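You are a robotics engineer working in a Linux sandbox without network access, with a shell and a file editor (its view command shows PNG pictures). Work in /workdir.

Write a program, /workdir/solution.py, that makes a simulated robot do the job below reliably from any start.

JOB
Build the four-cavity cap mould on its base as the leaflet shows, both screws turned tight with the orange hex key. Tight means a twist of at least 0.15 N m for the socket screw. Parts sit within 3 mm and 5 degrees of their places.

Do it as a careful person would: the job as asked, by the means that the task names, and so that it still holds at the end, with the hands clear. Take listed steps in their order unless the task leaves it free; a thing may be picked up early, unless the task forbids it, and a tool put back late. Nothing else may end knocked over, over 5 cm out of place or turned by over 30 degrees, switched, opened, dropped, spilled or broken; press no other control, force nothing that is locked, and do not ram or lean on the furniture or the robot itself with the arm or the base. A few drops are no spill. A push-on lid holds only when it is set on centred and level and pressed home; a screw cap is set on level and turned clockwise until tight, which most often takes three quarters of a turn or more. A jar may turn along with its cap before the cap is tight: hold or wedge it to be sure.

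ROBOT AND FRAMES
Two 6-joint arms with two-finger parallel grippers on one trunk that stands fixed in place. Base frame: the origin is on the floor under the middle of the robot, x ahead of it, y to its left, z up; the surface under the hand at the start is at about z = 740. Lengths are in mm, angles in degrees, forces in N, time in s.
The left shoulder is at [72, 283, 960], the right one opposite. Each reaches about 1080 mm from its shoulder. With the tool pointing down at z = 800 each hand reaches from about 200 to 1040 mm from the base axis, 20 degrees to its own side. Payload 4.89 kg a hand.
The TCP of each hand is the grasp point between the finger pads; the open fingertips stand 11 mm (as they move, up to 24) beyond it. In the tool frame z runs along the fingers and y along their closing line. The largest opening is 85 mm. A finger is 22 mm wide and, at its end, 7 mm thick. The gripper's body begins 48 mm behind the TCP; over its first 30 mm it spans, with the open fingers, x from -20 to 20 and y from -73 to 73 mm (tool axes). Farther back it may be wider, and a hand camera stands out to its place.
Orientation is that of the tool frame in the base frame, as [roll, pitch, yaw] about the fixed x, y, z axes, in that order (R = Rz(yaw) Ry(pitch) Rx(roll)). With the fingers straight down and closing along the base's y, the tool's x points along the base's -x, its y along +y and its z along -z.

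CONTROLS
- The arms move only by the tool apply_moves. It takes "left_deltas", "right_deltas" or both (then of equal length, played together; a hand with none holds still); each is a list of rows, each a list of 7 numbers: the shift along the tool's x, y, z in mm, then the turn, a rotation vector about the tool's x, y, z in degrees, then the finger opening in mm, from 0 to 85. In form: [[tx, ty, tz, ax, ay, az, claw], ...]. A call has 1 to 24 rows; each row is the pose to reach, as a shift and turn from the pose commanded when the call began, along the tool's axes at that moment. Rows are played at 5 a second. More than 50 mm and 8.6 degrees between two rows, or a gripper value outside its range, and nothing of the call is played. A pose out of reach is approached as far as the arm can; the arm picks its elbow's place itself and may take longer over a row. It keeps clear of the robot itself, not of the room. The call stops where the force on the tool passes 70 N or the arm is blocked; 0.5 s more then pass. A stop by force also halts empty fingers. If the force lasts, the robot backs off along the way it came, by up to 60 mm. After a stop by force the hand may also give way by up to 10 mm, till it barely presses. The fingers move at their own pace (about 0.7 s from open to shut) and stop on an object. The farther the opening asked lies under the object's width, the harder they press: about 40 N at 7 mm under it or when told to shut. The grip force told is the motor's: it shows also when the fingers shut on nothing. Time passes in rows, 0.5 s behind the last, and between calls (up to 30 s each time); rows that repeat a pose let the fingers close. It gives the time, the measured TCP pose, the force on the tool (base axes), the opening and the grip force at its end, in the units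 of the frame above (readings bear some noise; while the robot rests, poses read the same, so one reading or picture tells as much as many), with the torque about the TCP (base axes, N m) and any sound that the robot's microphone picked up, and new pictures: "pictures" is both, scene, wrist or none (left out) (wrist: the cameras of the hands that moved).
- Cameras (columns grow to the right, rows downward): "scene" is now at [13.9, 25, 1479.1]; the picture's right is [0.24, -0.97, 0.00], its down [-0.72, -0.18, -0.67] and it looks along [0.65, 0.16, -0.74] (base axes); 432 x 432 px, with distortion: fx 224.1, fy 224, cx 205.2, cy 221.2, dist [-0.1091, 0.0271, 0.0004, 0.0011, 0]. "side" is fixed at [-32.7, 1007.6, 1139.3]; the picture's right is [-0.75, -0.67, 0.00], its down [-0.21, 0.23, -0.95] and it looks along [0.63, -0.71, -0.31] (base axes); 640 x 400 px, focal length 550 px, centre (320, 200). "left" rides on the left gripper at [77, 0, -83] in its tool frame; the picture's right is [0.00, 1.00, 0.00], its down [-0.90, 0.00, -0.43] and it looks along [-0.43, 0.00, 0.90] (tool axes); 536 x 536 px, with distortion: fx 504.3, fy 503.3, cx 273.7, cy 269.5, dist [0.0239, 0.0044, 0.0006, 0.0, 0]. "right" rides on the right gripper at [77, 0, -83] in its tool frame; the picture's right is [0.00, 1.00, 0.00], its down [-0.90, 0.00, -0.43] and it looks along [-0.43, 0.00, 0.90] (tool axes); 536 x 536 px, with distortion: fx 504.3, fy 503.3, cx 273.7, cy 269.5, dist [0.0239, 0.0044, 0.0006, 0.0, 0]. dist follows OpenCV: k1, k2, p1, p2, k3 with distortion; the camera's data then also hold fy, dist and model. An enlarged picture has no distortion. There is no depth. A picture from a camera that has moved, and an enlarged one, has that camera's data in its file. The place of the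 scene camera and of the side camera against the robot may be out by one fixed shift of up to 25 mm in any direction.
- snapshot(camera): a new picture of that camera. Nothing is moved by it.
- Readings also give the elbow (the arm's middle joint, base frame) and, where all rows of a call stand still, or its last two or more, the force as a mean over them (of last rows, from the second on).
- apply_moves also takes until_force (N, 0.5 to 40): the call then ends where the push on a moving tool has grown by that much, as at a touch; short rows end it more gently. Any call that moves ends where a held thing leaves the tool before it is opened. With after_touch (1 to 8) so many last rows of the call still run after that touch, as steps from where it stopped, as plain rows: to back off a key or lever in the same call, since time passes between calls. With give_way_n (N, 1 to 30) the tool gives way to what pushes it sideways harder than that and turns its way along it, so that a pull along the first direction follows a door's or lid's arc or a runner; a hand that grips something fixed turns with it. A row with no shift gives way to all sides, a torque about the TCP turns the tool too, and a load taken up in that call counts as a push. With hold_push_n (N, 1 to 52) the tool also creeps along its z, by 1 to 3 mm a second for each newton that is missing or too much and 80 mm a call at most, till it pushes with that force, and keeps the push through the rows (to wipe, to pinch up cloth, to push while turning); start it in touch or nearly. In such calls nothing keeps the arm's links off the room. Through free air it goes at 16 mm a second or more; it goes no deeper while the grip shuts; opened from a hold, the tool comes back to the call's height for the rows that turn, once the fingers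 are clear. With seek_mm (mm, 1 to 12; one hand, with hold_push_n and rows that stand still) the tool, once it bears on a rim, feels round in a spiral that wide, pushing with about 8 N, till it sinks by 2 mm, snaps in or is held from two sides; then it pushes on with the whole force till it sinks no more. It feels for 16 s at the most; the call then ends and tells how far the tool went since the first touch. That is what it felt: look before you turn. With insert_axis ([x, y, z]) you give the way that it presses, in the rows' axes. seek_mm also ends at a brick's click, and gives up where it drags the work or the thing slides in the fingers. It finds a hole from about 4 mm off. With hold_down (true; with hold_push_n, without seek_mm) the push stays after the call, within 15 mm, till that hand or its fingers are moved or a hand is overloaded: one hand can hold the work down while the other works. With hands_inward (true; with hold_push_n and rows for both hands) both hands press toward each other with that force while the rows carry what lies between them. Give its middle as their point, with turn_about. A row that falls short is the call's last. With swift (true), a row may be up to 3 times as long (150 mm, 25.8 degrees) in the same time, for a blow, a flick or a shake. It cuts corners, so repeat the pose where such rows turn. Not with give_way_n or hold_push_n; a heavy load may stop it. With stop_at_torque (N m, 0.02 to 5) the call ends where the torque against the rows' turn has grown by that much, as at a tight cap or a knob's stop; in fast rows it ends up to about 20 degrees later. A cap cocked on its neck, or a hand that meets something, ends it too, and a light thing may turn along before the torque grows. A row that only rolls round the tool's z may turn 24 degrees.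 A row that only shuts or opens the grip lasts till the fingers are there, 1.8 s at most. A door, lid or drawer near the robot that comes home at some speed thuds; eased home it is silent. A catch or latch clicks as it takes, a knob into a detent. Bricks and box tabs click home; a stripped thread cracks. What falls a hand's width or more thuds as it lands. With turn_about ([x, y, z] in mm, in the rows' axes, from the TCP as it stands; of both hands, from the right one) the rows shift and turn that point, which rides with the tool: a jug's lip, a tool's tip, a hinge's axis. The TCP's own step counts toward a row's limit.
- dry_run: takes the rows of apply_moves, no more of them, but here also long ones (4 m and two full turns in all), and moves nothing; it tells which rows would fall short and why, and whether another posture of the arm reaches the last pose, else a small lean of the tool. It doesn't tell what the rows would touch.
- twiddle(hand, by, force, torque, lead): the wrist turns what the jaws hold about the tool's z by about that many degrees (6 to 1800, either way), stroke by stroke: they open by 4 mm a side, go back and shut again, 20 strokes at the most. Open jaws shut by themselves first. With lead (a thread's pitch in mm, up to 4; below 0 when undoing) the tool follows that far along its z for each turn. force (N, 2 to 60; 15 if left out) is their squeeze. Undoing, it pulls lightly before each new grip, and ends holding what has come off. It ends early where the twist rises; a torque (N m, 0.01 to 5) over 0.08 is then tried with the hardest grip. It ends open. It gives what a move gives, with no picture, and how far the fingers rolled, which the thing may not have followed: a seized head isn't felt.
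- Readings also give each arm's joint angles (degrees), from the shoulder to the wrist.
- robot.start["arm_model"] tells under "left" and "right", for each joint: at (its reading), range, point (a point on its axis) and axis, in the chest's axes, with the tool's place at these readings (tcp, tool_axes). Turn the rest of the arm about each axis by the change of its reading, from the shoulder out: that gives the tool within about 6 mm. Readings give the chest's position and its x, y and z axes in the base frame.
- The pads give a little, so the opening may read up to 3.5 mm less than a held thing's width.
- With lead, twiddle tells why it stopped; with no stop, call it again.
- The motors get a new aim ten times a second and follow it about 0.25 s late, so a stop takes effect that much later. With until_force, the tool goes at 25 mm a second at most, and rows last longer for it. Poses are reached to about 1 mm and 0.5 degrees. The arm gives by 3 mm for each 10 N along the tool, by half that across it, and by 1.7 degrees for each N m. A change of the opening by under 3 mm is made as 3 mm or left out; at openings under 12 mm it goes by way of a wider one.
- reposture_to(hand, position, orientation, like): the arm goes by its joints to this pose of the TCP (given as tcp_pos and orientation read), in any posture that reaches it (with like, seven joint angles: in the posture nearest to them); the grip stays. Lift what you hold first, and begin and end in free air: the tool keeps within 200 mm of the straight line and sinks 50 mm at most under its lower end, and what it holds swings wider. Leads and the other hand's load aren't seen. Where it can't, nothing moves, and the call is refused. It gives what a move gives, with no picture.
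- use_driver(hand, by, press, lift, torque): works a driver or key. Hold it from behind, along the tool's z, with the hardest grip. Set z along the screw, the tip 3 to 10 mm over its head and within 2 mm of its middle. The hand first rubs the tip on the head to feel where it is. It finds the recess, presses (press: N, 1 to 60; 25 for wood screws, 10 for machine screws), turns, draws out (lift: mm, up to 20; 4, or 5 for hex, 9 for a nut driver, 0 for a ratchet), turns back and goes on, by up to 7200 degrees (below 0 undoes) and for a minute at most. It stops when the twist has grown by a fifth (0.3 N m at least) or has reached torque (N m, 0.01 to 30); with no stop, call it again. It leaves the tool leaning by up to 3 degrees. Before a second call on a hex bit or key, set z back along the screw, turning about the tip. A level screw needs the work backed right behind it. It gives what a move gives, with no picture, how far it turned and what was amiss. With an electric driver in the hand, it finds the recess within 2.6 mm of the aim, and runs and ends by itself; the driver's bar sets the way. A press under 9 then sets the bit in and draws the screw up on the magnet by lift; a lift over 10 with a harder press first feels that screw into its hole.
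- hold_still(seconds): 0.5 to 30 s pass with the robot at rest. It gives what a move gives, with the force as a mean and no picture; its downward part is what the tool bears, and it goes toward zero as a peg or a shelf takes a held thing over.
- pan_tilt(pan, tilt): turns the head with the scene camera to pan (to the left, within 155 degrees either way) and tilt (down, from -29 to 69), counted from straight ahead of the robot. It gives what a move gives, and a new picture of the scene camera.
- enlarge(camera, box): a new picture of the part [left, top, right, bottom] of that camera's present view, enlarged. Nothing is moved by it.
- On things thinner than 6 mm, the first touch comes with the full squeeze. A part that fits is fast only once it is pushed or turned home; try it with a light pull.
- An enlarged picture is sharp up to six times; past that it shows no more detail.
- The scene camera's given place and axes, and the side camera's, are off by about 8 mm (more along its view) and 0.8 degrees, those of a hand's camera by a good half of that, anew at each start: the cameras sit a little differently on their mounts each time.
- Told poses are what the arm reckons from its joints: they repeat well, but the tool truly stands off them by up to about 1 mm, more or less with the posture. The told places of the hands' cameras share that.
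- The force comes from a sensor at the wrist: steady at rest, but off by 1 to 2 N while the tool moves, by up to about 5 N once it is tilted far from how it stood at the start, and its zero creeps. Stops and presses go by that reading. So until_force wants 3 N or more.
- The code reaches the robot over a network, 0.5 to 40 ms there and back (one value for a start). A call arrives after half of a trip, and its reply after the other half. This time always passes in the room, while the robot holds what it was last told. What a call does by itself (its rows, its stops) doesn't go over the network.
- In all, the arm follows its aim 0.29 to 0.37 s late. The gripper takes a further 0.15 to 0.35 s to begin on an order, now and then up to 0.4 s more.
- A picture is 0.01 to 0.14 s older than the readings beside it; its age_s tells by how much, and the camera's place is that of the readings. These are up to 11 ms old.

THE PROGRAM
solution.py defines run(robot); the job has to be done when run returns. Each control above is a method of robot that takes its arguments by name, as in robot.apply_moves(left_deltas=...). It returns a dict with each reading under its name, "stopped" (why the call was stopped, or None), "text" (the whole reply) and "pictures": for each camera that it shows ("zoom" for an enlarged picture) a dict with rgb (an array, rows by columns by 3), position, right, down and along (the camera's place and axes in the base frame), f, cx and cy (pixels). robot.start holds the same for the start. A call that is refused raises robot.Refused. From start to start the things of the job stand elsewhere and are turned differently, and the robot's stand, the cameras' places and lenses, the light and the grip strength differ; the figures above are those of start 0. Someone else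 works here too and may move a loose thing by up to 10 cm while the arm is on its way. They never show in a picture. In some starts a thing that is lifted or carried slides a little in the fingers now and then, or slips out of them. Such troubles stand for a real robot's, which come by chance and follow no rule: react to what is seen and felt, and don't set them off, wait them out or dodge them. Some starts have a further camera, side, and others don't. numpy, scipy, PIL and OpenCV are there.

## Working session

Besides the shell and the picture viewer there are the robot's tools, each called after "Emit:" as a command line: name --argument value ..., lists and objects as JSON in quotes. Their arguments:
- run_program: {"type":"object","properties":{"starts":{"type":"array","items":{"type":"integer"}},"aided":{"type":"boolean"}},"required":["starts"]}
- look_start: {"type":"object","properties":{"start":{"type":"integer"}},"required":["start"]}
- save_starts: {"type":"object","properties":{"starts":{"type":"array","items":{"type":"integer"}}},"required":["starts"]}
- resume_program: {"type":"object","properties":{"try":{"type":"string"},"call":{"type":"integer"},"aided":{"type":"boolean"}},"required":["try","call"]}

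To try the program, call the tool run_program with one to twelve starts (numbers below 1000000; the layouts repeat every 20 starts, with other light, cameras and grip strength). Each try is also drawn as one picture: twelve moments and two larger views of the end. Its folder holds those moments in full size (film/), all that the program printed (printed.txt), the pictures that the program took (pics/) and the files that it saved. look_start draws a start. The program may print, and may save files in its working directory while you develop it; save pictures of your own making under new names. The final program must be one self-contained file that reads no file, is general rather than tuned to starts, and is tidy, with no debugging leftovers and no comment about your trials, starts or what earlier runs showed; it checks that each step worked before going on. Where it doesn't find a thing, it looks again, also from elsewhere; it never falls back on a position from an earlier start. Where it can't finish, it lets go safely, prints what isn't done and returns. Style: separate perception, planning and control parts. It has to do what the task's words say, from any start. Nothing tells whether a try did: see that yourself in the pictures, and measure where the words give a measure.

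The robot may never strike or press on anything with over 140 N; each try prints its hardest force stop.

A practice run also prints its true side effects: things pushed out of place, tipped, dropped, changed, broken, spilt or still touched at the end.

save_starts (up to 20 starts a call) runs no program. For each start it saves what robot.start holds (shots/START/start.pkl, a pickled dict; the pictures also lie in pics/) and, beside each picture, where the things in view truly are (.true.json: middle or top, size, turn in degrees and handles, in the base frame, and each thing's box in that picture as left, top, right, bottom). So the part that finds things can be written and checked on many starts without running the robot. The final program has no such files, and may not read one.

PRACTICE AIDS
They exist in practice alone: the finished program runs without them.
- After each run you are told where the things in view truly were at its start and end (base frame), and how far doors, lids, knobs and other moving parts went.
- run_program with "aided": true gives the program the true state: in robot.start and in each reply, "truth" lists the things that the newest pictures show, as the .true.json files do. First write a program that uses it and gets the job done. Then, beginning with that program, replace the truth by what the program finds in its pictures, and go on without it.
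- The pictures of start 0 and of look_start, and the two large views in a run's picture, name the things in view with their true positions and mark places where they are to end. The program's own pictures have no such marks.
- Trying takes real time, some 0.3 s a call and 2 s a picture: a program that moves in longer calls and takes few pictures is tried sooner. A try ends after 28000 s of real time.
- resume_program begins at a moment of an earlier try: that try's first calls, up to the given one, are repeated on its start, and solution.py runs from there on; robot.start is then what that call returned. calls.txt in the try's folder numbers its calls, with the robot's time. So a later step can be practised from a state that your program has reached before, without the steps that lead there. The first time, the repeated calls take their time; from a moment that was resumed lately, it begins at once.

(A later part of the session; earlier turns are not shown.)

```bash
cd /workdir && cat src/60_skills.py | head -330
```

```text
# ======================================================================================
# Skills: looking and handling, each step checked
# ======================================================================================

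SEEN = 0.45  # the least edge support of a thing that counts as found
PLAIN = 0.55  # the same for a thing against a clear background
GLIMPSED = 0.3  # the same for a thing that has been felt, too
HOME = 1.5  # how near to its level a part must come to count as seated
NEARLY_HOME = 3.5  # from where a round part is let go and pressed the rest of the way


class Worker:
    """Both arms, one working at a time, and what they know of the bench."""

    def __init__(self, robot):
        self.robot, self.bench = robot, Bench()
        self.arms = {side: Arm(robot, side) for side in ("left", "right")}
        self.arm = self.arms["left"]
        self.held = None
        self.surveyed, self.rounds = [], 0

    # ---- getting about ----

    def hand(self):
        return self.bench.hand(self.arm.posture, self.arm.opening if self.held else self.arm.claw, self.held)

    def travel(self, goal, onward=()):
        """Goes to a pose from which the arm can also reach the onward ones, if need be by a detour."""
        arm, route = self.arm, partial(self.bench.route, self.hand())
        for stops in ([], [shift(x=120) @ arm.commanded], [shift(x=-150) @ arm.commanded]):
            legs = [route(*ends) for ends in zip([arm.commanded, *stops], [*stops, goal])]
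            if all(legs) and arm.can_follow([*members(legs), *onward]):
                arrived = arm.follow(members(legs))
                self.check_grip()
                if arrived:
                    return
                break
        self.bench.refused.append((arm.posture, goal))
        raise Mishap(f"the {arm.side} arm has no clear way")

    def glide(self, goal):
        arrived = self.arm.glide(goal)
        self.check_grip()
        if not arrived:
            raise Mishap(f"the {self.arm.side} arm fell short")

    def feel(self, goal, force, row_shift=2.0):
        self.arm.feel(goal, force, row_shift)
        self.check_grip()

    def check_grip(self):
        if self.held and (self.arm.opening < 4 or "left the tool" in str(self.arm.reading["stopped"])):
            thing, self.held = self.held, None
            self.bench.lost.append([thing])
            raise Mishap(f"the {thing.shape.name} slipped out of the fingers")

    def park(self):
        self.travel(self.arm.posture.around(520, 62, self.bench.table + 330))

    def use(self, posture):
        if posture.side != self.arm.side:
            self.park()
            self.arm = self.arms[posture.side]
            self.bench.set_level(self.arm.table)
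        for radius, roll in product((330, 400), (90, -90)):
            if self.arm.posture != posture:
                self.travel(self.arm.posture.around(radius, 10, self.bench.table + 200, roll))
                with suppress(self.robot.Refused):
                    self.arm.flip_wrist()
        if self.arm.posture != posture:
            raise Mishap("the wrist could not be flipped")

    # ---- finding things ----

    def views_from(self, tools, look=None):
        views = []
        for tool in tools:
            with suppress(Mishap):
                self.travel(tool)
                if self.arm.claw < WIDE_OPEN:
                    self.arm.set_claw(WIDE_OPEN)
                views.append((look or self.arm.look)())
        return views

    def views_around(self, spot, distance, look=None):
        tools = poses_around(self.bench.hand(self.arm.posture), spot, self.bench.things, distance, self.bench.headroom)
        return self.views_from(tools if self.arm.read("joint angles")[6] > 0 else tools[::-1], look)

    def survey(self):
        """Looks over the whole table with both hands, each time from other places."""
        views = []
        for side in sorted(self.arms, key=lambda side: side == self.arm.side):
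            self.use(Posture(side))
            own_views = self.views_from(survey_poses(side, self.bench.table, self.rounds))
            if self.arm.camera.wood is None:
                self.arm.camera.learn_wood(own_views)
            views += own_views
        self.rounds += 1
        return views

    def take_stock(self):
        for _ in range(3):
            if self.bench.lost:
                self.surveyed += self.survey()
                self.bench.discover(self.surveyed, self.bench.lost)
        if self.bench.mould in self.bench.lost:
            raise Mishap("the mould base was not found")
        self.bench.map_wood(self.surveyed)
        for side in ("right", "left"):
            if not self.arms[side].camera.calibrated:
                self.use(Posture(side))
                self.calibrate()

    def calibrate(self):
        """Measures how the working hand's camera sits, by views of a large thing from all round."""
        bench, camera = self.bench, self.arm.camera
        choices = [calibration_poses(bench.hand(self.arm.posture), group[0].top, bench.things)
                   for group in (bench.mould, bench.holder) if group in bench.groups]
        views = [view for view in self.surveyed if view.camera is camera] + self.views_from(max(choices, key=len))
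        landmarks = [group for group in bench.groups if group[0].shape is not LEAFLET]
        for group, move in zip(landmarks, calibrate(camera, views, [group[0] for group in landmarks])):
            move_things(group, move)
        bench.table = self.arm.table = bench.mould[0].pose[2, 3]

    def look_over(self, spot):
        """Looks for what is lost, first around a spot and then all over the table."""
        bench = self.bench
        self.search(self.views_around(np.r_[spot[:2], bench.table], 320))
        if bench.lost:
            self.search(self.survey())

    def search(self, views):
        bench = self.bench
        if not views:
            return
        bench.lose_vanished(views)
        bench.discover(views, [group for group in bench.lost if not group[0].shape.grip_width])
        for group in [group for group in bench.lost if group[0].shape.grip_width]:
            for spot in Search(views, bench.things, bench.table).suspect_spots(group[0].shape, bench.in_the_open, 2):
                if group in bench.lost:
                    self.examine(group, spot)

    def examine(self, group, spot):
        """Looks closely from all sides whether a lost part lies at a spot, and how."""
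        bench, shape = self.bench, group[0].shape
        stretch = {side: abs(length((Posture(side).root - spot)[:2]) - 560) for side in self.arms}
        self.use(Posture(min(stretch, key=lambda side: stretch[side] - 120 * (side == self.arm.side))))
        if len(views := self.views_around(spot, 210 if shape.round else 330)) < 2:
            return
        search = Search(views, bench.things, bench.table)
        spots = search.suspect_spots(shape, lambda points: bench.in_the_open(points) & (
            length((points - spot)[..., :2]) < 50 + length(np.ptp(shape.bounds, axis=0))), 2)
        merit, thing = max(members(search.candidates(shape, spot) for spot in spots),
                           key=lambda pair: pair[0], default=(0.0, None))
        self.note("examine", shape.name, merit, spot, thing and thing.middle, thing and thing.tilt)
        if merit < (GLIMPSED if shape.round and shape.colour in (STEEL, BLACK) else SEEN):
            return
        if shape.round:
            closer = partial(self.arm.look_closer, thing.middle, np.hypot(shape.radius, shape.height / 2) + 6)
            views = self.views_around(thing.middle, 210, closer) or views
            ways_up = [thing, thing.overturned()] if shape.reversible else [thing]
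            fits = [freely_fitted(views, way, bench.things) for way in ways_up]
            fit, thing = max(fits, key=lambda pair: pair[0].support)
            self.note("closer", *[pair[0].support for pair in fits], thing.middle, thing.tilt)
            if fit.support < GLIMPSED:
                return
        bench.recover(group, thing)

    def obstacles(self, view, things):
        in_hand = moved([self.held], view.tool) if self.held else []
        return self.bench.besides(*things) + in_hand + [ROBOT_SHELF]

    def refit(self, view, group, reach):
        """Updates a group that stands on the table, or gives it up as lost."""
        fit = on_table(view, group, reach, self.obstacles(view, group))
        first = moved(group, fit.move)[0]
        self.note("refit", first.shape.name, fit)
        wrong_colour = first.shape.round and first.upright and colour_share(view, first, first.shape.colour) < 0.3
        if fit.support < (SEEN if first.upright else GLIMPSED) or wrong_colour:
            self.bench.lose(group)
            raise Mishap(f"the {first.shape.name} is not where it was")
        if len(group) == 1 or max(apart(fit.move @ end, end) for end in ends_of(first)) > 2.0:
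            move_things(group, fit.move)
        if len(group) > 1:  # what rides on the first thing has play, so that one has the last word
            fit = on_table(view, group[:1], 1.0, self.obstacles(view, group[:1]))
            self.note("own", fit)
            if fit.count >= 60 and fit.support >= SEEN:
                move_things(group, fit.move)

    def trim(self, view, thing, leeway, least=SEEN):
        """Updates a thing that has a little play in its seat. Tells whether it was seen."""
        pivot = thing.pose @ shift(z=min(15.0, thing.shape.height))
        fit = Locator([view], [thing], pivot, leeway, self.obstacles(view, [thing]), grain=max(*leeway, 4) / 5).best()
        self.note("trim", thing.shape.name, fit)
        if fit.support >= SEEN:
            move_things([thing], fit.move)
        return fit.support >= least

    def confirm(self, thing):
        """Updates a thing that is about to be picked up, and what carries it."""
        view, group = self.arm.look(), self.bench.group_of(thing)
        try:
            self.refit(view, group, 10.0 if thing.upright else 3.0)
            if thing is not group[0] and not self.trim(view, thing, PLAY_IN_HOLDER[thing.shape]):
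                self.bench.mislay(thing)
                raise Mishap(f"the {thing.shape.name} was not seen in the holder")
        except Mishap:
            self.bench.refused.append((self.arm.posture, view.tool))
            raise

    def check_mould(self, view):
        bench = self.bench
        self.refit(view, bench.mould, 4.0)
        if bench.top_plate().shape is not BASE:
            self.trim(view, bench.top_plate(), [1.5, 1.5, 0, 0, 0, 0.6])

    def check_seated(self, thing):
        shape = thing.shape
        view = self.arm.look_closer(thing.top, shape.radius + 15) if shape.round else self.arm.look()
        if not self.trim(view, thing, [2, 2, 0, 0, 0, 0 if shape.round else 1], GLIMPSED):
            self.bench.mislay(thing)
            raise Mishap(f"the {shape.name} is not seen in its place")

    def check_pins(self, above):
        """Measures the tops of the two parts over which the held plate has to go."""
        for pin in self.bench.pins():
            self.travel(pin_lookout(self.hand(), above, pin.top, self.bench.things))
            if not self.trim(self.arm.look_closer(pin.top, pin.shape.radius + 15), pin, [4, 4, 0, 0, 0, 0]):
                self.put_down()
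                self.travel(raised(self.arm.posture.above(pin.pose), pin.shape.height + 40))
                self.check_mould(self.arm.look())
                self.check_seated(pin)
                raise Mishap(f"the {pin.shape.name} was not seen beside the plate")

    def check_hold(self):
        """Measures how the held part sits in the fingers. Tells how far its foot has slid or swung."""
        held, shape = self.held, self.held.shape
        if not held.spanned_by(self.arm.opening):
            raise Mishap(f"the {shape.name} has turned in the fingers")
        extent = np.hypot(shape.radius, shape.height / 2) + 14
        view = self.arm.look_closer(apply(self.arm.pose, held.middle), extent) if shape.round else self.arm.look()
        pivot, yaw = view.tool @ shift(*apply(held.pose, shape.waist)), 0 if shape.round else 1
        near, far = [Locator([view], moved([held], view.tool), pivot, leeway, self.bench.things, held=True).best()
                     for leeway in ([1.5, 1, 0.5, 1, 2, yaw], [8, 1, 10, 1, 32, yaw])]
        fit = far if far.support > near.support + 0.08 else near
        self.note("hold", shape.name, near, far, pivot=pivot)
        if fit.support < GLIMPSED:
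            raise Mishap(f"the {shape.name} was not made out in the fingers")
        before, held.pose = ends_of(held), inverse(view.tool) @ fit.move @ view.tool @ held.pose
        return length(np.subtract(ends_of(held), before)[:, :3, 3]).max()

    # ---- picking up and setting down ----

    def best_grasp(self, thing, postures, holds):
        options = [grasp for posture in postures for grasp in self.bench.grasps(posture, thing, holds)[:1]]
        return min(options, default=None, key=lambda grasp: grasp.cost + (grasp.posture != self.arm.posture))

    def approach(self, thing, postures, holds):
        """Brings the open fingers just above a thing, looking on the way. Gives the grasp, if there is one."""
        shape = thing.shape
        clear = 6 + (shape.height - shape.grip_level if thing.upright else min(np.ptp(thing.skin[:, 2]), 40))
        for _ in range(3):
            grasp, expected = self.best_grasp(thing, postures, holds), thing.pose
            if not grasp:
                return None
            self.note("grasp", grasp.posture.side, grasp.posture.flipped, holds.index(grasp.hold), len(holds), grasp.cost)
            self.use(grasp.posture)
            self.arm.claw = grasp.opening
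            self.travel(grasp.tool(thing.pose, clear + (40 if shape.round else 60)), [grasp.tool(thing.pose)])
            self.confirm(thing)
            if apart(thing.pose, expected) < 6:
                expected = thing.pose
                self.feel(grasp.tool(thing.pose, clear), 6, 4.0)
                self.confirm(thing)
                if apart(thing.pose, expected) < 3:
                    return grasp
        raise Mishap(f"the {shape.name} does not stay in its place")

    def pick(self, thing, postures, holds):
        """Lifts a thing by one of the holds. Tells whether any of the postures could get at it."""
        grasp, shape = self.approach(thing, postures, holds), thing.shape
        if not grasp:
            return False
        tool = grasp.tool(thing.pose)
        self.feel(tool, 6, 4.0)
        arrived = self.arm.pose[2, 3] < tool[2, 3] + 2.5
        if arrived:
            self.arm.set_claw(0)
        if not grasp.hold.spanned_by(self.arm.opening):
            self.arm.set_claw(grasp.opening)
            self.glide(grasp.tool(thing.pose, 70))
            self.bench.refused.append((grasp.posture, tool))
            self.bench.mislay(thing)
            raise Mishap(f"the fingers did not {'close on' if arrived else 'get round'} the {shape.name}")
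        offset = (inverse(self.arm.pose) @ thing.pose - grasp.hold.pose) @ np.r_[shape.waist, 1]
        self.bench.take(thing)
        self.held = Hold(shape, shift(offset[0], 0, offset[2]) @ grasp.hold.pose, grasp.hold.width)
        self.glide(grasp.tool(thing.pose, 45))
        return True

    def placings(self, posture, hold, pose):
        options = self.bench.grasps(posture, Thing(hold.shape, pose), [hold], self.arm.read("joint angles")[6])
        return sorted(options, key=lambda grasp: grasp.cost + 3 * (grasp.spin % 180 != 0))

    def able_postures(self, hold, pose):
        thing, loose = Thing(hold.shape, pose), self.bench.loose(hold.shape)
        return [posture for posture in POSTURES if self.bench.grasps(posture, thing, [hold], ignored=loose)]

    def best_placing(self, pose):
        options = self.placings(self.arm.posture, self.held, pose)
        if not options:
            raise Mishap(f"the hand cannot bring the {self.held.shape.name} to its place")
        return options[0]

    def holding_at(self, pose, height=0.0):
        """The tool pose that has the held thing so high above a pose."""
        return raised(pose, height) @ inverse(self.held.pose)

    def height_over(self, pose):
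        return (self.arm.pose @ self.held.pose)[2, 3] - pose[2, 3]

    def let_go(self, pose, opening, group):
        """Opens the fingers and rises clear. The thing joins a group on the bench."""
        thing, self.held = Thing(self.held.shape, pose), None
        self.bench.add(thing, group)
        self.arm.set_claw(opening)
        self.arm.glide(raised(self.arm.commanded, thing.shape.height - thing.shape.grip_level + 55))
        return thing

    def sink(self, pose, guided):
```

```bash
cd /workdir && sed -n 1,558p src/40_planning.py | head -300
```

```text
# ======================================================================================
# Planning
# ======================================================================================

TABLE_LEVEL = 740.0  # until it is measured
ROW_SHIFT, ROW_TURN = 42.0, 8.0  # the longest step between two poses of a path
MOST_LEAN = 68.0  # of a hand that grips or lets go
SHOVE = 45.0  # how far a thing is pushed when no hand can get round it
SWEEPS = 300, 180, 120, 60  # of the key in one stroke; its flats then stand as before
SIGHTING_HEIGHT = 40.0  # of the key's tip over the light face against which it is seen
GIVEN_UP = 7.0  # the weight of failures from which a pose is no longer tried
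JOINT_RANGES = np.array([[-170, 170], [-95, 112], [-180, 180], [12, 164], [-66, 273], [-170, 170], [-175, 175]])


class Mishap(Exception):
    """A step did not work out."""


def rows_for(distance, angle, row_shift=ROW_SHIFT):
    return int(1 + max(distance / row_shift, angle / ROW_TURN))


@dataclass(frozen=True)
class Posture:
    """One arm with its wrist folded one way. Flipped, it reaches nearer to its own axis."""

    side: str
    flipped: bool = False

    @property
    def outward(self):
        return 1.0 if self.side == "left" else -1.0

    @property
    def root(self):
        return np.array([60.0, 420.0 * self.outward, 960.0])

    def wrist(self, tool):
        """The azimuth of the arm's plane and the end of the forearm."""
        centre = apply(tool, [0, 0, -242.0])
        spread = max(length((centre - self.root)[:2]), 134.0)
        azimuth = bearing(centre - self.root) + self.outward * np.degrees(np.arcsin(134.0 / spread))
        link = unit(np.cross(tool[:3, 2], turn(z=azimuth)[:3, 1])) * (-1 if self.flipped else 1)
        return azimuth, link, centre - 100.0 * link

    def housings(self, tool):
        """The middles of the two wrist joints next to the forearm."""
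        azimuth, _, forearm_end = self.wrist(tool)
        return forearm_end, forearm_end + 127.0 * self.outward * turn(z=azimuth)[:3, 1]

    def joints(self, tool):
        azimuth, link, forearm_end = self.wrist(tool)
        ahead, across = turn(z=azimuth)[:3, :2].T
        x, z = (forearm_end - self.root) @ ahead, (forearm_end - self.root)[2]
        elbow = np.arccos(np.clip((x * x + z * z - 425**2 - 392**2) / (2 * 425 * 392), -1, 1))
        shoulder = np.arctan2(x, z) - np.arctan2(392 * np.sin(elbow), 425 + 392 * np.cos(elbow))
        pitch = np.degrees(shoulder + elbow + np.arctan2(link[2], link @ ahead))
        yaw = np.degrees(np.arccos(self.outward * tool[:3, 2] @ across)) * (-1 if self.flipped else 1)
        roll = self.outward * bearing(-link @ tool[:3, :2])
        return np.array([-self.outward * azimuth, np.degrees(shoulder), 0.0, np.degrees(elbow),
                         wrap(pitch - 104) + 104, wrap(180 - yaw), roll])

    def own_links(self, tool):
        """The parts of the arm that its hand could run into, each as a rod: start, end, radius."""
        frame = turn(z=self.wrist(tool)[0])
        shoulder = self.root - 138 * self.outward * frame[:3, 1]
        upper_arm = (frame @ turn(y=self.joints(tool)[1]))[:3, 2]
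        return [(self.root - 160 * UP, self.root + 20 * UP, 76), (self.root, shoulder, 70),
                (shoulder, shoulder + 400 * upper_arm, 76)]

    def slack(self, tool):
        """How many degrees the joint nearest to its end has left; below 0 the pose is out of reach."""
        joints = self.joints(tool)
        return min((joints - JOINT_RANGES[:, 0]).min(), (JOINT_RANGES[:, 1] - joints).min())

    def heading_for(self, position, roll):
        """The heading at which the last joint reads roll, the tool pointing down."""
        return self.wrist(tool_down(position, 0))[0] + self.outward * roll + (180 if self.flipped else 0)

    def above(self, pose):
        return tool_down(pose[:3, 3] + 30 * UP, self.heading_for(pose[:3, 3], 0.0))

    def around(self, radius, azimuth, height, roll=0.0):
        """A pose so far from the arm's axis and so many degrees to its own side."""
        position = [*(self.root + radius * turn(z=self.outward * azimuth)[:3, 0])[:2], height]
        return tool_down(position, self.heading_for(position, roll))

    def sweep(self, start, goal):
        """A path round the arm's axis, the hand turning the way that its last joint allows."""
        ends = []
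        for tool in (start, goal):
            lean, heading = lean_and_heading(tool)
            offset = tool[:3, 3] - self.root
            usual = self.wrist(tool)[0] + self.outward * self.joints(tool)[6] + (180 if self.flipped else 0)
            ends.append([length(offset[:2]), bearing(offset), offset[2], usual + wrap(heading - usual), *lean])
        change = np.abs(np.subtract(*ends))
        arc = np.radians(change[1]) * max(ends[0][0], ends[1][0])
        rows = rows_for(length([change[0], arc, change[2]]), change[3] + length(change[4:]))
        return [shift(*self.root + apply(turn(z=angle), [radius, 0, z])) @ turn(*lean) @ tool_down([0, 0, 0], heading)
                for radius, angle, z, heading, *lean in np.linspace(*ends, rows + 1)]


POSTURES = {Posture("left"): 0.0, Posture("right"): 1.5, Posture("left", True): 12.0, Posture("right", True): 13.0}


def straight(start, goal, row_shift=ROW_SHIFT):
    """The poses after the start on the straight way to the goal."""
    step = step_of(inverse(start) @ goal)
    rows = rows_for(length(step[:3]), length(step[3:]), row_shift)
    return [start @ motion(step * share) for share in np.arange(1, rows + 1) / rows]


class Hand:
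    """The room that a hand takes up, with what it holds: balls in the tool frame."""

    def __init__(self, posture, opening, held, wall):
        self.posture = posture
        self.fixtures = [Thing(PARKED_ARM, shift(195, -400 * posture.outward, 960)), ROBOT_SHELF, wall]
        sections = np.concatenate([finger_sections(opening, side) for side in (-1, 1)], axis=1)
        points = [sections.reshape(-1, 3), ((sections[1:] + sections[:-1]) / 2).reshape(-1, 3)]
        if held:
            points.append(held.skin[::3])
        points = np.vstack(points)
        self.balls = np.vstack([np.c_[points, np.zeros(len(points))], HAND_BODY])
        self.radii = np.r_[self.balls[:, 3], 60, 60]

    def centres(self, tools):
        return np.array([np.vstack([apply(tool, self.balls[:, :3]), *self.posture.housings(tool)]) for tool in tools])

    def room(self, tools, things, horizon=30.0):
        """The least gap to the things over all these poses of the tool."""
        centres = self.centres(tools)
        return min([horizon] + [(thing.distance(centres, horizon + 60) - self.radii).min() for thing in things])

    def lowest(self, tools):
        return (self.centres(tools)[..., 2] - self.radii).min()

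    def can_work(self, tool, table):
        """Whether the hand is upright enough to grip or let go at this pose, and stays above the table."""
        upright = angle_between(tool[:3, 2], -UP) < MOST_LEAN and abs(tool[2, 1]) < 0.8
        return upright and self.lowest([tool]) > table + 0.5

    def slack(self, tools):
        """The least slack of the joints; each 2 mm of room from the robot and the wall count as a degree."""
        gaps = [(distance_to_segment(centres, start, end) - self.radii).min() - radius
                for tool, centres in zip(tools, self.centres(tools))
                for start, end, radius in self.posture.own_links(tool)]
        return min(self.room(tools, self.fixtures, 60) / 2, min(gaps) / 2, *map(self.posture.slack, tools))


@dataclass(eq=False)
class Hold(Thing):
    """A thing between the fingers, its pose in the tool frame."""

    width: float

    def spanned_by(self, opening):
        return -3.2 < opening - self.width < 1.8


@dataclass
class Grasp:
    posture: Posture
    hold: Hold
    spin: float  # of the hand about the thing's own axis
    opening: float
    cost: float

    def tool(self, pose, height=0.0):
        """The tool with its fingers round a thing at this pose, or backed off from there by a height."""
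        tool = pose @ turn(z=self.spin) @ inverse(self.hold.pose)
        way = pose[:3, 2] if Thing(self.hold.shape, pose).upright else unit(UP - tool[2, 1] * tool[:3, 1])
        return shift(*height * way) @ tool


@dataclass
class Stroke:
    """How a screw is turned: the upright key on its head and on a ledge beside it, both turned back for a sweep."""

    head: np.ndarray
    ledge: np.ndarray
    sweep: int

    def tools(self, hold):
        keys = [self.head @ level(height * UP, -angle) for angle in range(0, self.sweep + 1, 30) for height in (0, 30)]
        keys += [self.ledge, raised(key_before(self.ledge, hold.pose, SIGHTING_HEIGHT), 30)]
        return [key @ inverse(hold.pose) for key in keys]


def hold_by(shape, tips, width):
    """The hold for a pose of the fingertips in the thing's frame."""
    return Hold(shape, inverse(tips @ shift(z=-fingertips(width))), width)


def usual_holds(shape):
    """The holds by which an upright thing is worked with: the plain one, then those for tight corners."""
    if shape.round:
        variants = [(0, 0), (4, 0), (-4, 0), (0, 12), (0, -12), (0, 24), (0, -24)]
    elif shape is KEY:  # leaning a little, so that the camera sees the tip past the handle
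        variants = [(0, -8), (-6, -5), (-12, -3)]
    else:
        variants = [(0, 0), (15, 0), (-15, 0)]
    return [hold_by(shape, shift(offset, 0, shape.grip_level + FINGER_EDGE * abs(tilt)) @ turn(y=180 + tilt),
                    shape.grip_width) for offset, tilt in variants]


def leaning_holds(thing, leans, camera_sides, spot):
    """Holds across a spot of a thing's axis, the hand leaning toward the thing's top; deep ones first."""
    shape = thing.shape
    yaw, width = (90, KEY_HANDLE.height) if shape is KEY else (0, shape.grip_width)
    holds = [hold_by(shape, level(spot, yaw) @ turn(y=180 + thing.tilt - lean) @ shift(-5 * np.sign(lean), 0, depth)
                     @ turn(z=side), width)
             for depth, lean, side in product((11, 7, 4, 2), leans, camera_sides) if depth < 0.6 * shape.height]
    return [hold for hold in holds if PALM.distance(hold.skin).min() > 2]


def righting_holds(thing):
    """The holds that bring a thing a step nearer to being used. Leaning now saves leaning later."""
    if thing.upright:
        return usual_holds(thing.shape)
    if thing.shape is KEY:
        return leaning_holds(thing, (55, 50, 62), [180], KEY_HEAD)
    return leaning_holds(thing, (32, 42, 29), [0], thing.shape.waist)


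def makeshift_holds(thing):
    """Holds that do for lifting a thing out of an awkward place."""
    shape, middle = thing.shape, thing.shape.bounds.mean(0)
    if shape is KEY:
        return leaning_holds(thing, (0, 32, -32), (0, 180), KEY_HEAD) + [
            hold_by(KEY, shift(*KEY_HEAD) @ shift(x) @ turn(x=90) @ turn(z=side) @ shift(z=depth), 20.0)
            for depth, x, side in product((7, 2), (-19, 19), (0, 180))]
    if not shape.round:
        return [hold_by(shape, shift(x, 0, shape.height - depth) @ turn(y=180), shape.grip_width)
                for x, depth in product((0, 20, -20, 40, -40), (10, 6))]
    by_ends = [hold_by(shape, shift(*middle) @ turn(y=270) @ turn(z=side) @ shift(offset, 0, depth), shape.height)
               for depth, offset, side in product((9, 4), (0, 7, -7), (90, -90))]
    spots = [shape.waist, middle, shape.height * UP - shape.waist * (shape is PILLAR)]
    return members(leaning_holds(thing, (0, 18, -18, -35), (0, 180), spot) for spot in spots) + by_ends


def stances(shape):
    """The poses in which a thing may be let go on the table, the best first. A flat ring tips over by itself."""
    standing = [shape.resting(turn(y=tilt)) for tilt in ((0, 30, 48) if shape in (RING, LOCATOR) else (0,))]
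    lying = [raised(shape.resting(turn(x=tilt)), height) for tilt, height in ((87, 0), (87, 7), (87, 14), (180, 4))]
    return standing * (shape is not KEY) + lying * (shape not in PLATES)


def view_pose(target, heading, tilt, distance):
    """The tool pose from which the hand's camera has the target in the middle of its picture."""
    tool = tool_down([0, 0, 0], heading, tilt)
    return shift(*np.subtract(target, apply(tool @ CAMERA, [0, 0, distance]))) @ tool


def calibration_poses(hand, target, things):
    """Close views of a target from all round, the hand upright and leaning by turns."""
    poses = []
    for roll, tilt in ((135, 22), (67, 0), (0, 22), (-67, 0), (-135, 22)):
        heading = hand.posture.heading_for(target, roll)
        trials = [view_pose(target, heading, tilt, distance) for distance in range(190, 400, 30)]
        poses += [tool for tool in trials if hand.slack([tool]) > 4 and hand.room([tool], things, 40) >= 40][:1]
    return poses


def poses_around(hand, target, things, distance, floor):
    """Views of a target from four sides, as slanting and as near as the room above a floor allows."""
    poses = []
    for roll in (135, 45, -45, -135):
        trials = (view_pose(target, hand.posture.heading_for(target, roll), tilt, distance + more)
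                  for tilt in (-5, 10, 50, 30) for more in (0, 40, 90, 150))
        poses += islice((tool for tool in trials if hand.lowest([tool]) > floor and hand.slack([tool]) > 5
                         and hand.room([tool], things, 35) >= 35), 1)
    return poses


def lookout(hand, above, things):
    """A pose beside the one above a seat, from which the camera sees past a small held part."""
    tools = [above @ shift(x=-back) for back in (20, 10, 0)]
    tool = next((tool for tool in tools if hand.slack([tool]) > 2), above)
    while hand.room([tool], things) < 12:
        tool = raised(tool, 10)
    return tool


def pin_lookout(hand, above, target, things):
    """The pose nearest to the one above a seat from which the camera sees a target beside a held plate."""
    tools = []
    for depth, aside, row in product((140, 170, 210, 260), (-0.43, 0.43), (-0.3, -0.1, 0.05)):
        tools.append(shift(*target - apply(above @ CAMERA, depth * np.array([aside, row, 1]))) @ above)
    return min(tools, key=lambda tool: length((tool - above)[:3, 3])
               + 1000 * (hand.room([tool], things) < 22 or hand.slack([tool]) < 2))


def pressing_pose(hand, present, spot, opening):
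    """The pose that has the fingertips on a spot, the hand as much more upright as its room allows."""
    lean, heading = lean_and_heading(present)
    tools = [shift(*spot + FINGER_EDGE * length(less) * UP) @ turn(*less) @ tool_down(fingertips(opening) * UP, heading)
             for less in np.outer((0, 0.5, 1), lean)]
    return next((tool for tool in tools if hand.slack([tool, raised(tool, 45)]) > 0), tools[-1])
```

```bash
cd /workdir && sed -n 300,558p src/40_planning.py; sed -n 255,285p src/30_perception.py
```

```text
def aims_around(pose, radius):
    """A pose, and then six more to try if that one misses."""
    return [pose] + [pose @ shift(*radius * turn(z=angle)[:3, 0]) for angle in (0, 180, 120, 300, 240, 60)]


def key_before(spot, hold, height):
    """The pose of an upright key, its tip so high, at which the camera sees the tip against a spot."""
    ray = spot[:3, :3] @ apply(inverse(hold), CAMERA[:3, 3])
    return shift(*ray * height / ray[2]) @ spot


def survey_poses(side, table, round_number):
    """High views of one half of the table; each further round looks from between the earlier ones."""
    spots = ([(620, -60), (330, -60), (360, -320), (620, -320)] if side == "right"
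             else [(360, 620), (620, 600), (620, 260), (330, 260)])
    dx, dy, heading = [(0, 0, 0), (60, -110, 30), (90, 110, -30)][round_number % 3]
    return [view_pose([x + dx, y + dy, table], heading, 12 if x > 500 else 25, 515) for x, y in spots]


class Bench:
    """What is known of the table and of the things on it, and the ways of a hand among them."""

    def __init__(self):
        self.table = TABLE_LEVEL
        self.groups, self.lost = [], whole_kit()  # what a hand holds is in neither
        self.mould, self.holder = [next(group for group in self.lost if group[0].shape is shape)
                                   for shape in (BASE, HOLDER)]
        self.bare = np.zeros((0, 2))  # spots of the table with bare wood all around
        self.extent = np.array([[0, -1000], [1100, 1000]])  # of the table; until it is seen, all within reach
        self.seated = {}  # the thing that was put in each seat
        self.laid = []  # the spots where a thing could not be set down upright
        self.refused = []  # (posture, goal) of the moves of this step that came to nothing

    @property
    def things(self):
        return members(self.groups)

    @property
    def key_slot(self):
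        return self.holder[0].pose @ KEY_SLOT

    def hand(self, posture, opening=WIDE_OPEN, held=None):
        return Hand(posture, opening, held, Thing(WALL, shift(x=self.extent[1, 0])))

    def loose(self, shape):
        return [thing for thing in self.things if thing.shape is shape and thing not in self.mould]

    def besides(self, *things):
        return [other for other in self.things if other not in things]

    def group_of(self, thing):
        return next(group for group in self.groups if thing in group)

    def take(self, thing):
        self.group_of(thing).remove(thing)
        self.groups = [group for group in self.groups if group]

    def add(self, thing, group):
        group.append(thing)
        if group not in self.groups:
            self.groups.append(group)

    def lose(self, group):
        if group in self.groups:
            self.groups.remove(group)
            self.lost.append(group)

    def mislay(self, thing):
        self.take(thing)
        self.lost.append([thing])

    def lose_vanished(self, views):
        """Gives up the things that are no longer in their places. A core is safe only under its plate."""
        for group in list(self.groups):
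            if group[0].shape is not LEAFLET and vanished(views, group[0], self.besides(group[0])):
                self.lose(group)
        if self.mould in self.groups and self.top_plate().shape is BASE:
            for core in self.mould[1:]:
                if vanished(views, core, self.besides(core)):
                    self.mislay(core)

    def discover(self, views, groups):
        found = discover(views, groups, self.table, self.things)
        self.groups, self.lost = self.groups + found, [group for group in self.lost if group not in found]

    def recover(self, group, thing):
        """Enters a lost part where it was found. What seems to stand on the table is taken to do just that."""
        if thing.shape is PILLAR and thing.tilt > 90:
            thing = thing.overturned()
        foot, axis = thing.pose[:3, 3], thing.pose[:3, 2]
        if thing.tilt < (5 if thing.shape.round else 1) and foot[2] < self.table + 2.5:
            thing.pose = level([*foot[:2], self.table], bearing(thing.pose[:2, 0]))
        elif thing.shape.round:
            thing.pose = level(foot, bearing(axis)) @ turn(y=thing.tilt)
        self.lost.remove(group)
        self.groups.append([thing])

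    @property
    def headroom(self):
        """The level above which the hand is clear of whatever stands where it is not known to."""
        return self.table + max([65] + [thing.shape.height + 50 for thing in members(self.lost)])

    def top_plate(self):
        return [thing for thing in self.mould if not thing.shape.round][-1]

    def pins(self):
        """The two outermost parts that the next plate goes over."""
        pins = sorted((thing for thing in self.mould if thing.shape in (CORE, PILLAR)),
                      key=lambda thing: thing.top @ self.mould[0].pose[:3, 0])
        return pins[0], pins[-1]

    def vacated(self):
        return [seat for seat, thing in self.seated.items() if thing not in self.mould]

    def seat_pose(self, seat):
        if seat.shape.round:
            pose = self.top_plate().pose @ shift(x=seat.x)
            return level([*pose[:2, 3], self.table + seat.level], bearing(pose[:2, 0]))
        first, last = self.pins()
        along = last.top - first.top if first.shape is PILLAR else self.mould[0].pose[:3, 0]
        return level([*(first.top + last.top)[:2] / 2, self.table + seat.level], bearing(along))

    def tight_head(self, screw):
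        """The top of a screw once it is tight."""
        base = self.mould[0].pose
        holes = [base @ shift(x, 0, BASE.height + RETAINER.height + SCREW_HEAD) for x in SCREW_XS]
        return min(holes, key=lambda hole: apart(hole, screw.pose))[:3, 3]

    def stroke(self, posture, screw, hold):
        """The longest stroke on a screw for which this arm has room, if there is one."""
        hand, head = self.hand(posture, hold.width), self.tight_head(screw)
        ledges = [head + self.mould[0].pose[:3, :3] @ [0, y, -RETAINER.height - SCREW_HEAD] for y in (42, -42)]
        for sweep in SWEEPS:
            yaws = [posture.heading_for(head, roll * posture.outward) for roll in range(sweep - 150, 151, 30)]
            strokes = [Stroke(level(head, yaw), level(ledge, yaw), sweep) for yaw, ledge in product(yaws, ledges)]
            slacks = [hand.slack(tools) * (self.failures(posture, tools[0]) < GIVEN_UP)
                      for tools in (stroke.tools(hold) for stroke in strokes)]
            if max(slacks) > 1:
                return strokes[np.argmax(slacks)]
        return None

    def failures(self, posture, tool):
        """The weight of this step's vain moves to about there; it is greater where the hand was turned alike."""
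        return sum(2 + tool[:3, 0] @ goal[:3, 0]
                   for by, goal in self.refused if by == posture and apart(tool, goal) < 90)

    def set_level(self, table):
        move_things(self.things, shift(z=table - self.table))
        self.table = table

    def map_wood(self, views):
        plan = Plan(views, self.table, 5.0)
        _, patches = cv2.connectedComponents(cv2.erode(np.uint8(plan.share(WOOD) > 0.4), np.ones((3, 3))))
        top = patches == np.bincount(patches[patches > 0]).argmax()
        reach = 5.0 * cv2.distanceTransform(np.uint8(top), cv2.DIST_L2, 5)
        self.bare = plan.points[::6, ::6, :2][reach[::6, ::6] > 30]
        self.extent = np.array([plan.points[top].min(0), plan.points[top].max(0)])[:, :2]

    def in_the_open(self, points):
        """Which points lie over the table, short of its back rail and not behind the leaflet."""
        inside = ((points[..., :2] > self.extent[0]) & (points[..., :2] < self.extent[1] - [25, 0])).all(-1)
        for leaflet in self.loose(LEAFLET):
            local = apply(inverse(leaflet.pose), points)
            inside &= (np.abs(local[..., 0]) > LEAFLET.bounds[1, 0] + 15) | (local[..., 1] < 10)
        return inside

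    def free_places(self, thing, near):
        """The thing at spots of the table with room for it and the fingers, the nearest untried ones first."""
        spots = sorted(self.bare[self.bare[:, 0] > 270], key=lambda spot: (
            sum(length(spot - earlier) < 50 for earlier in self.laid[-3:]), length(spot - near[:2])))
        for spot, yaw in product(spots, [0] if thing.shape.round and abs(thing.tilt - 90) > 89 else range(0, 360, 24)):
            place = Thing(thing.shape, level([*spot, self.table], yaw) @ thing.pose)
            points = place.skin[::4]
            if (length(points[:, None, :2] - self.bare).min(1).max() < 45
                    and all(other.distance(points, 22).min() >= 22 for other in self.things)):
                yield place

    def resting_place(self, posture, held, near, takers):
        """Where and how to set a held part down, upright if the hold allows, for one of the takers."""
        hand = self.hand(posture, min(held.width + 16, WIDE_OPEN))
        for resting in (Thing(held.shape, stance) for stance in stances(held.shape)):
            tools = (level([*near[:2], self.table]) @ resting.pose @ turn(z=spin) @ inverse(held.pose)
                     for spin in held.shape.spins)
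            if not any(hand.can_work(tool, self.table) for tool in tools):
                continue
            for thing in islice(self.free_places(resting, near), 900):
                settled = Thing(held.shape, level([*thing.middle[:2], self.table])) if 1 < thing.tilt < 60 else thing
                placings = self.grasps(posture, thing, [held])
                if placings and any(self.grasps(taker, settled, righting_holds(settled)) for taker in takers):
                    return thing.pose, placings[0]
        raise Mishap(f"there is no free spot for the {held.shape.name}")

    def route(self, hand, start, goal):
        """Up, across well above the table and clear of all things, and down; None if there is no way."""
        least_slack = min(2.0, hand.slack([start]) - 0.5)
        for height in min(start[2, 3], goal[2, 3]) + np.arange(0, 400, 15):
            across = hand.posture.sweep(*[raised(tool, max(0, height - tool[2, 3])) for tool in (start, goal)])
            if (hand.lowest(across) >= self.headroom
                    and hand.room(across, self.things) >= 22 and hand.slack(across) > least_slack):
                up = straight(start, across[0]) if height > start[2, 3] else []
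                down = straight(across[-1], goal) if height > goal[2, 3] else []
                return up + across[1:] + down
        return None

    def grasps(self, posture, thing, holds, roll=0.0, ignored=()):
        """The ways for this arm to have its fingers round a thing, coming from above; the best first."""
        others = [other for other in self.besides(*ignored)
                  if other.shape is not thing.shape or length(other.middle - thing.middle) > 8]
        found = []
        for rank, (hold, gap) in enumerate([*product(holds, (16, 8)), *product(holds, [4])]):
            opening = min(hold.width + gap, WIDE_OPEN)
            hand = self.hand(posture, opening)
            for spin in thing.shape.spins:
                grasp = Grasp(posture, hold, spin, opening, POSTURES[posture] + rank / 2)
                tool = grasp.tool(thing.pose)
                if abs(posture.joints(tool)[6]) > 163 or not hand.can_work(tool, self.table):
                    continue
                lift = 100 if posture.flipped else max(100, self.table + 195 - tool[2, 3])
                if (slack := hand.slack([tool, raised(tool, lift)])) <= 1.5:
                    continue
                room = hand.room([grasp.tool(thing.pose, height) for height in (0, 15, 35, 60, 90)], others)
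                if room > 0.8 and (failures := self.failures(posture, tool)) < GIVEN_UP:
                    eye = apply(tool, CAMERA[:3, 3])
                    hidden = not (unhidden(thing.top[None], eye + 60 * UP, others).all()
                                  and unhidden(thing.skin[::20], eye, hand.fixtures).all())
                    grasp.cost += (20 / room + 15 / slack + 20 * hidden + 20 * abs(tool[2, 1]) + 7 * failures
                                   + abs(posture.joints(tool)[6] - roll) / 100)
                    found.append(grasp)
            if any(grasp.cost < POSTURES[posture] + rank / 2 + 5 for grasp in found):
                break
        return sorted(found, key=lambda grasp: grasp.cost)

    def shoves(self, thing):
        """The ways for shut fingers to push a hemmed-in thing clear, the best first: posture, start, end."""
        others, reaches, skin, pushes = self.besides(thing), np.linspace(0, SHOVE, 6), thing.skin, []
        for angle in range(0, 360, 15):
            frame = level([*thing.middle[:2], 0], angle)
            swept, local = skin + np.outer(reaches, frame[:3, 0])[:, None], apply(inverse(frame), skin)
            gaps = np.min([other.distance(swept, 30).min(1) for other in others], axis=0)
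            blocked = gaps.min() < max(-4.0, min(gaps[0], 0.0) - 2.0)
            if blocked or not self.in_the_open(apply(frame, [SHOVE + 40, 0, 0])):
                continue
            for share, height in product(np.linspace(-1, 1, 11), (thing.middle[2] - 2, skin[:, 2].max() - 5)):
                aside = share * np.ptp(local[:, 1]) / 2
                met = local[np.abs(local[:, 1] - aside) < 13]
                if len(met):
                    back = (met[:, 0] - 0.35 * np.maximum(met[:, 2] - height, 0)).min() - 10
                    start = frame @ tool_down([back, aside, height + fingertips(0)], 90)
                    pushes.append((15 * abs(share) - gaps.mean(), start, frame[:3, 0]))
        for (_, start, way), posture, spin in product(sorted(pushes, key=lambda push: push[0]), POSTURES, (0, 180)):
            hand, tool = self.hand(posture, 0.0), start @ turn(z=spin)
            down = [raised(tool, rise) for rise in (100, 40, 15, 0)]
            path = down + [shift(*reach * way) @ tool for reach in reaches]
            if hand.room(path, others) > 0.8 and hand.room(down, [thing]) > 0.8 and hand.slack(path) > 3:
                yield posture, tool, path[-1]


            miss = misses(step)
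            slope = np.array([misses(step + 0.01 * axis) - miss for axis in np.eye(6)]).T / 0.01
            for _ in range(3):
                trust = weights / (1 + (miss / max(1.2, band / 3)) ** 2) * 30 / len(miss) / noise**2
                weighted = slope.T * trust
                change = np.linalg.solve(weighted @ slope + stiffness, -weighted @ miss - stiffness @ step)
                step, miss = step + change, miss + slope @ change
        support, = self.likeness(outlines, step, np.zeros((1, 3)), 0.2 / self.pixel, 2000)
        return Fit(self.move(step), float(support), len(miss))


def colour_share(view, thing, colour):
    """How much of a thing shows a colour; of one that stands, how much of its top face."""
    shape = thing.shape
    flat = np.array(list(product(*np.linspace(*shape.bounds[:, :2], 25).T, [shape.height])))
    points = apply(thing.pose, flat[shape.on_top_face(flat[:, :2])] if thing.upright else shape.flesh)
    points = points[view.shows(points)]
    return np.mean(view.colours_at(points) == colour) if len(points) else 0.0


class Plan:
    """The views laid together on one level plane, as seen from straight above."""

    def __init__(self, views, height, cell):
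        reached = [view.on_level(view.size * corner, height)[:2]
                   for view in views for corner in product((0, 1), repeat=2)]
        low, high = np.min(reached, axis=0), np.max(reached, axis=0)
        xs, ys = np.meshgrid(np.arange(low[0], high[0], cell), np.arange(low[1], high[1], cell))
        self.points = np.dstack([xs, ys, np.full(xs.shape, height)])
        self.layers = [np.where(view.shows(self.points), view.colours_at(self.points), 255) for view in views]
        self.covers = np.sum([layer != 255 for layer in self.layers], axis=0)
```

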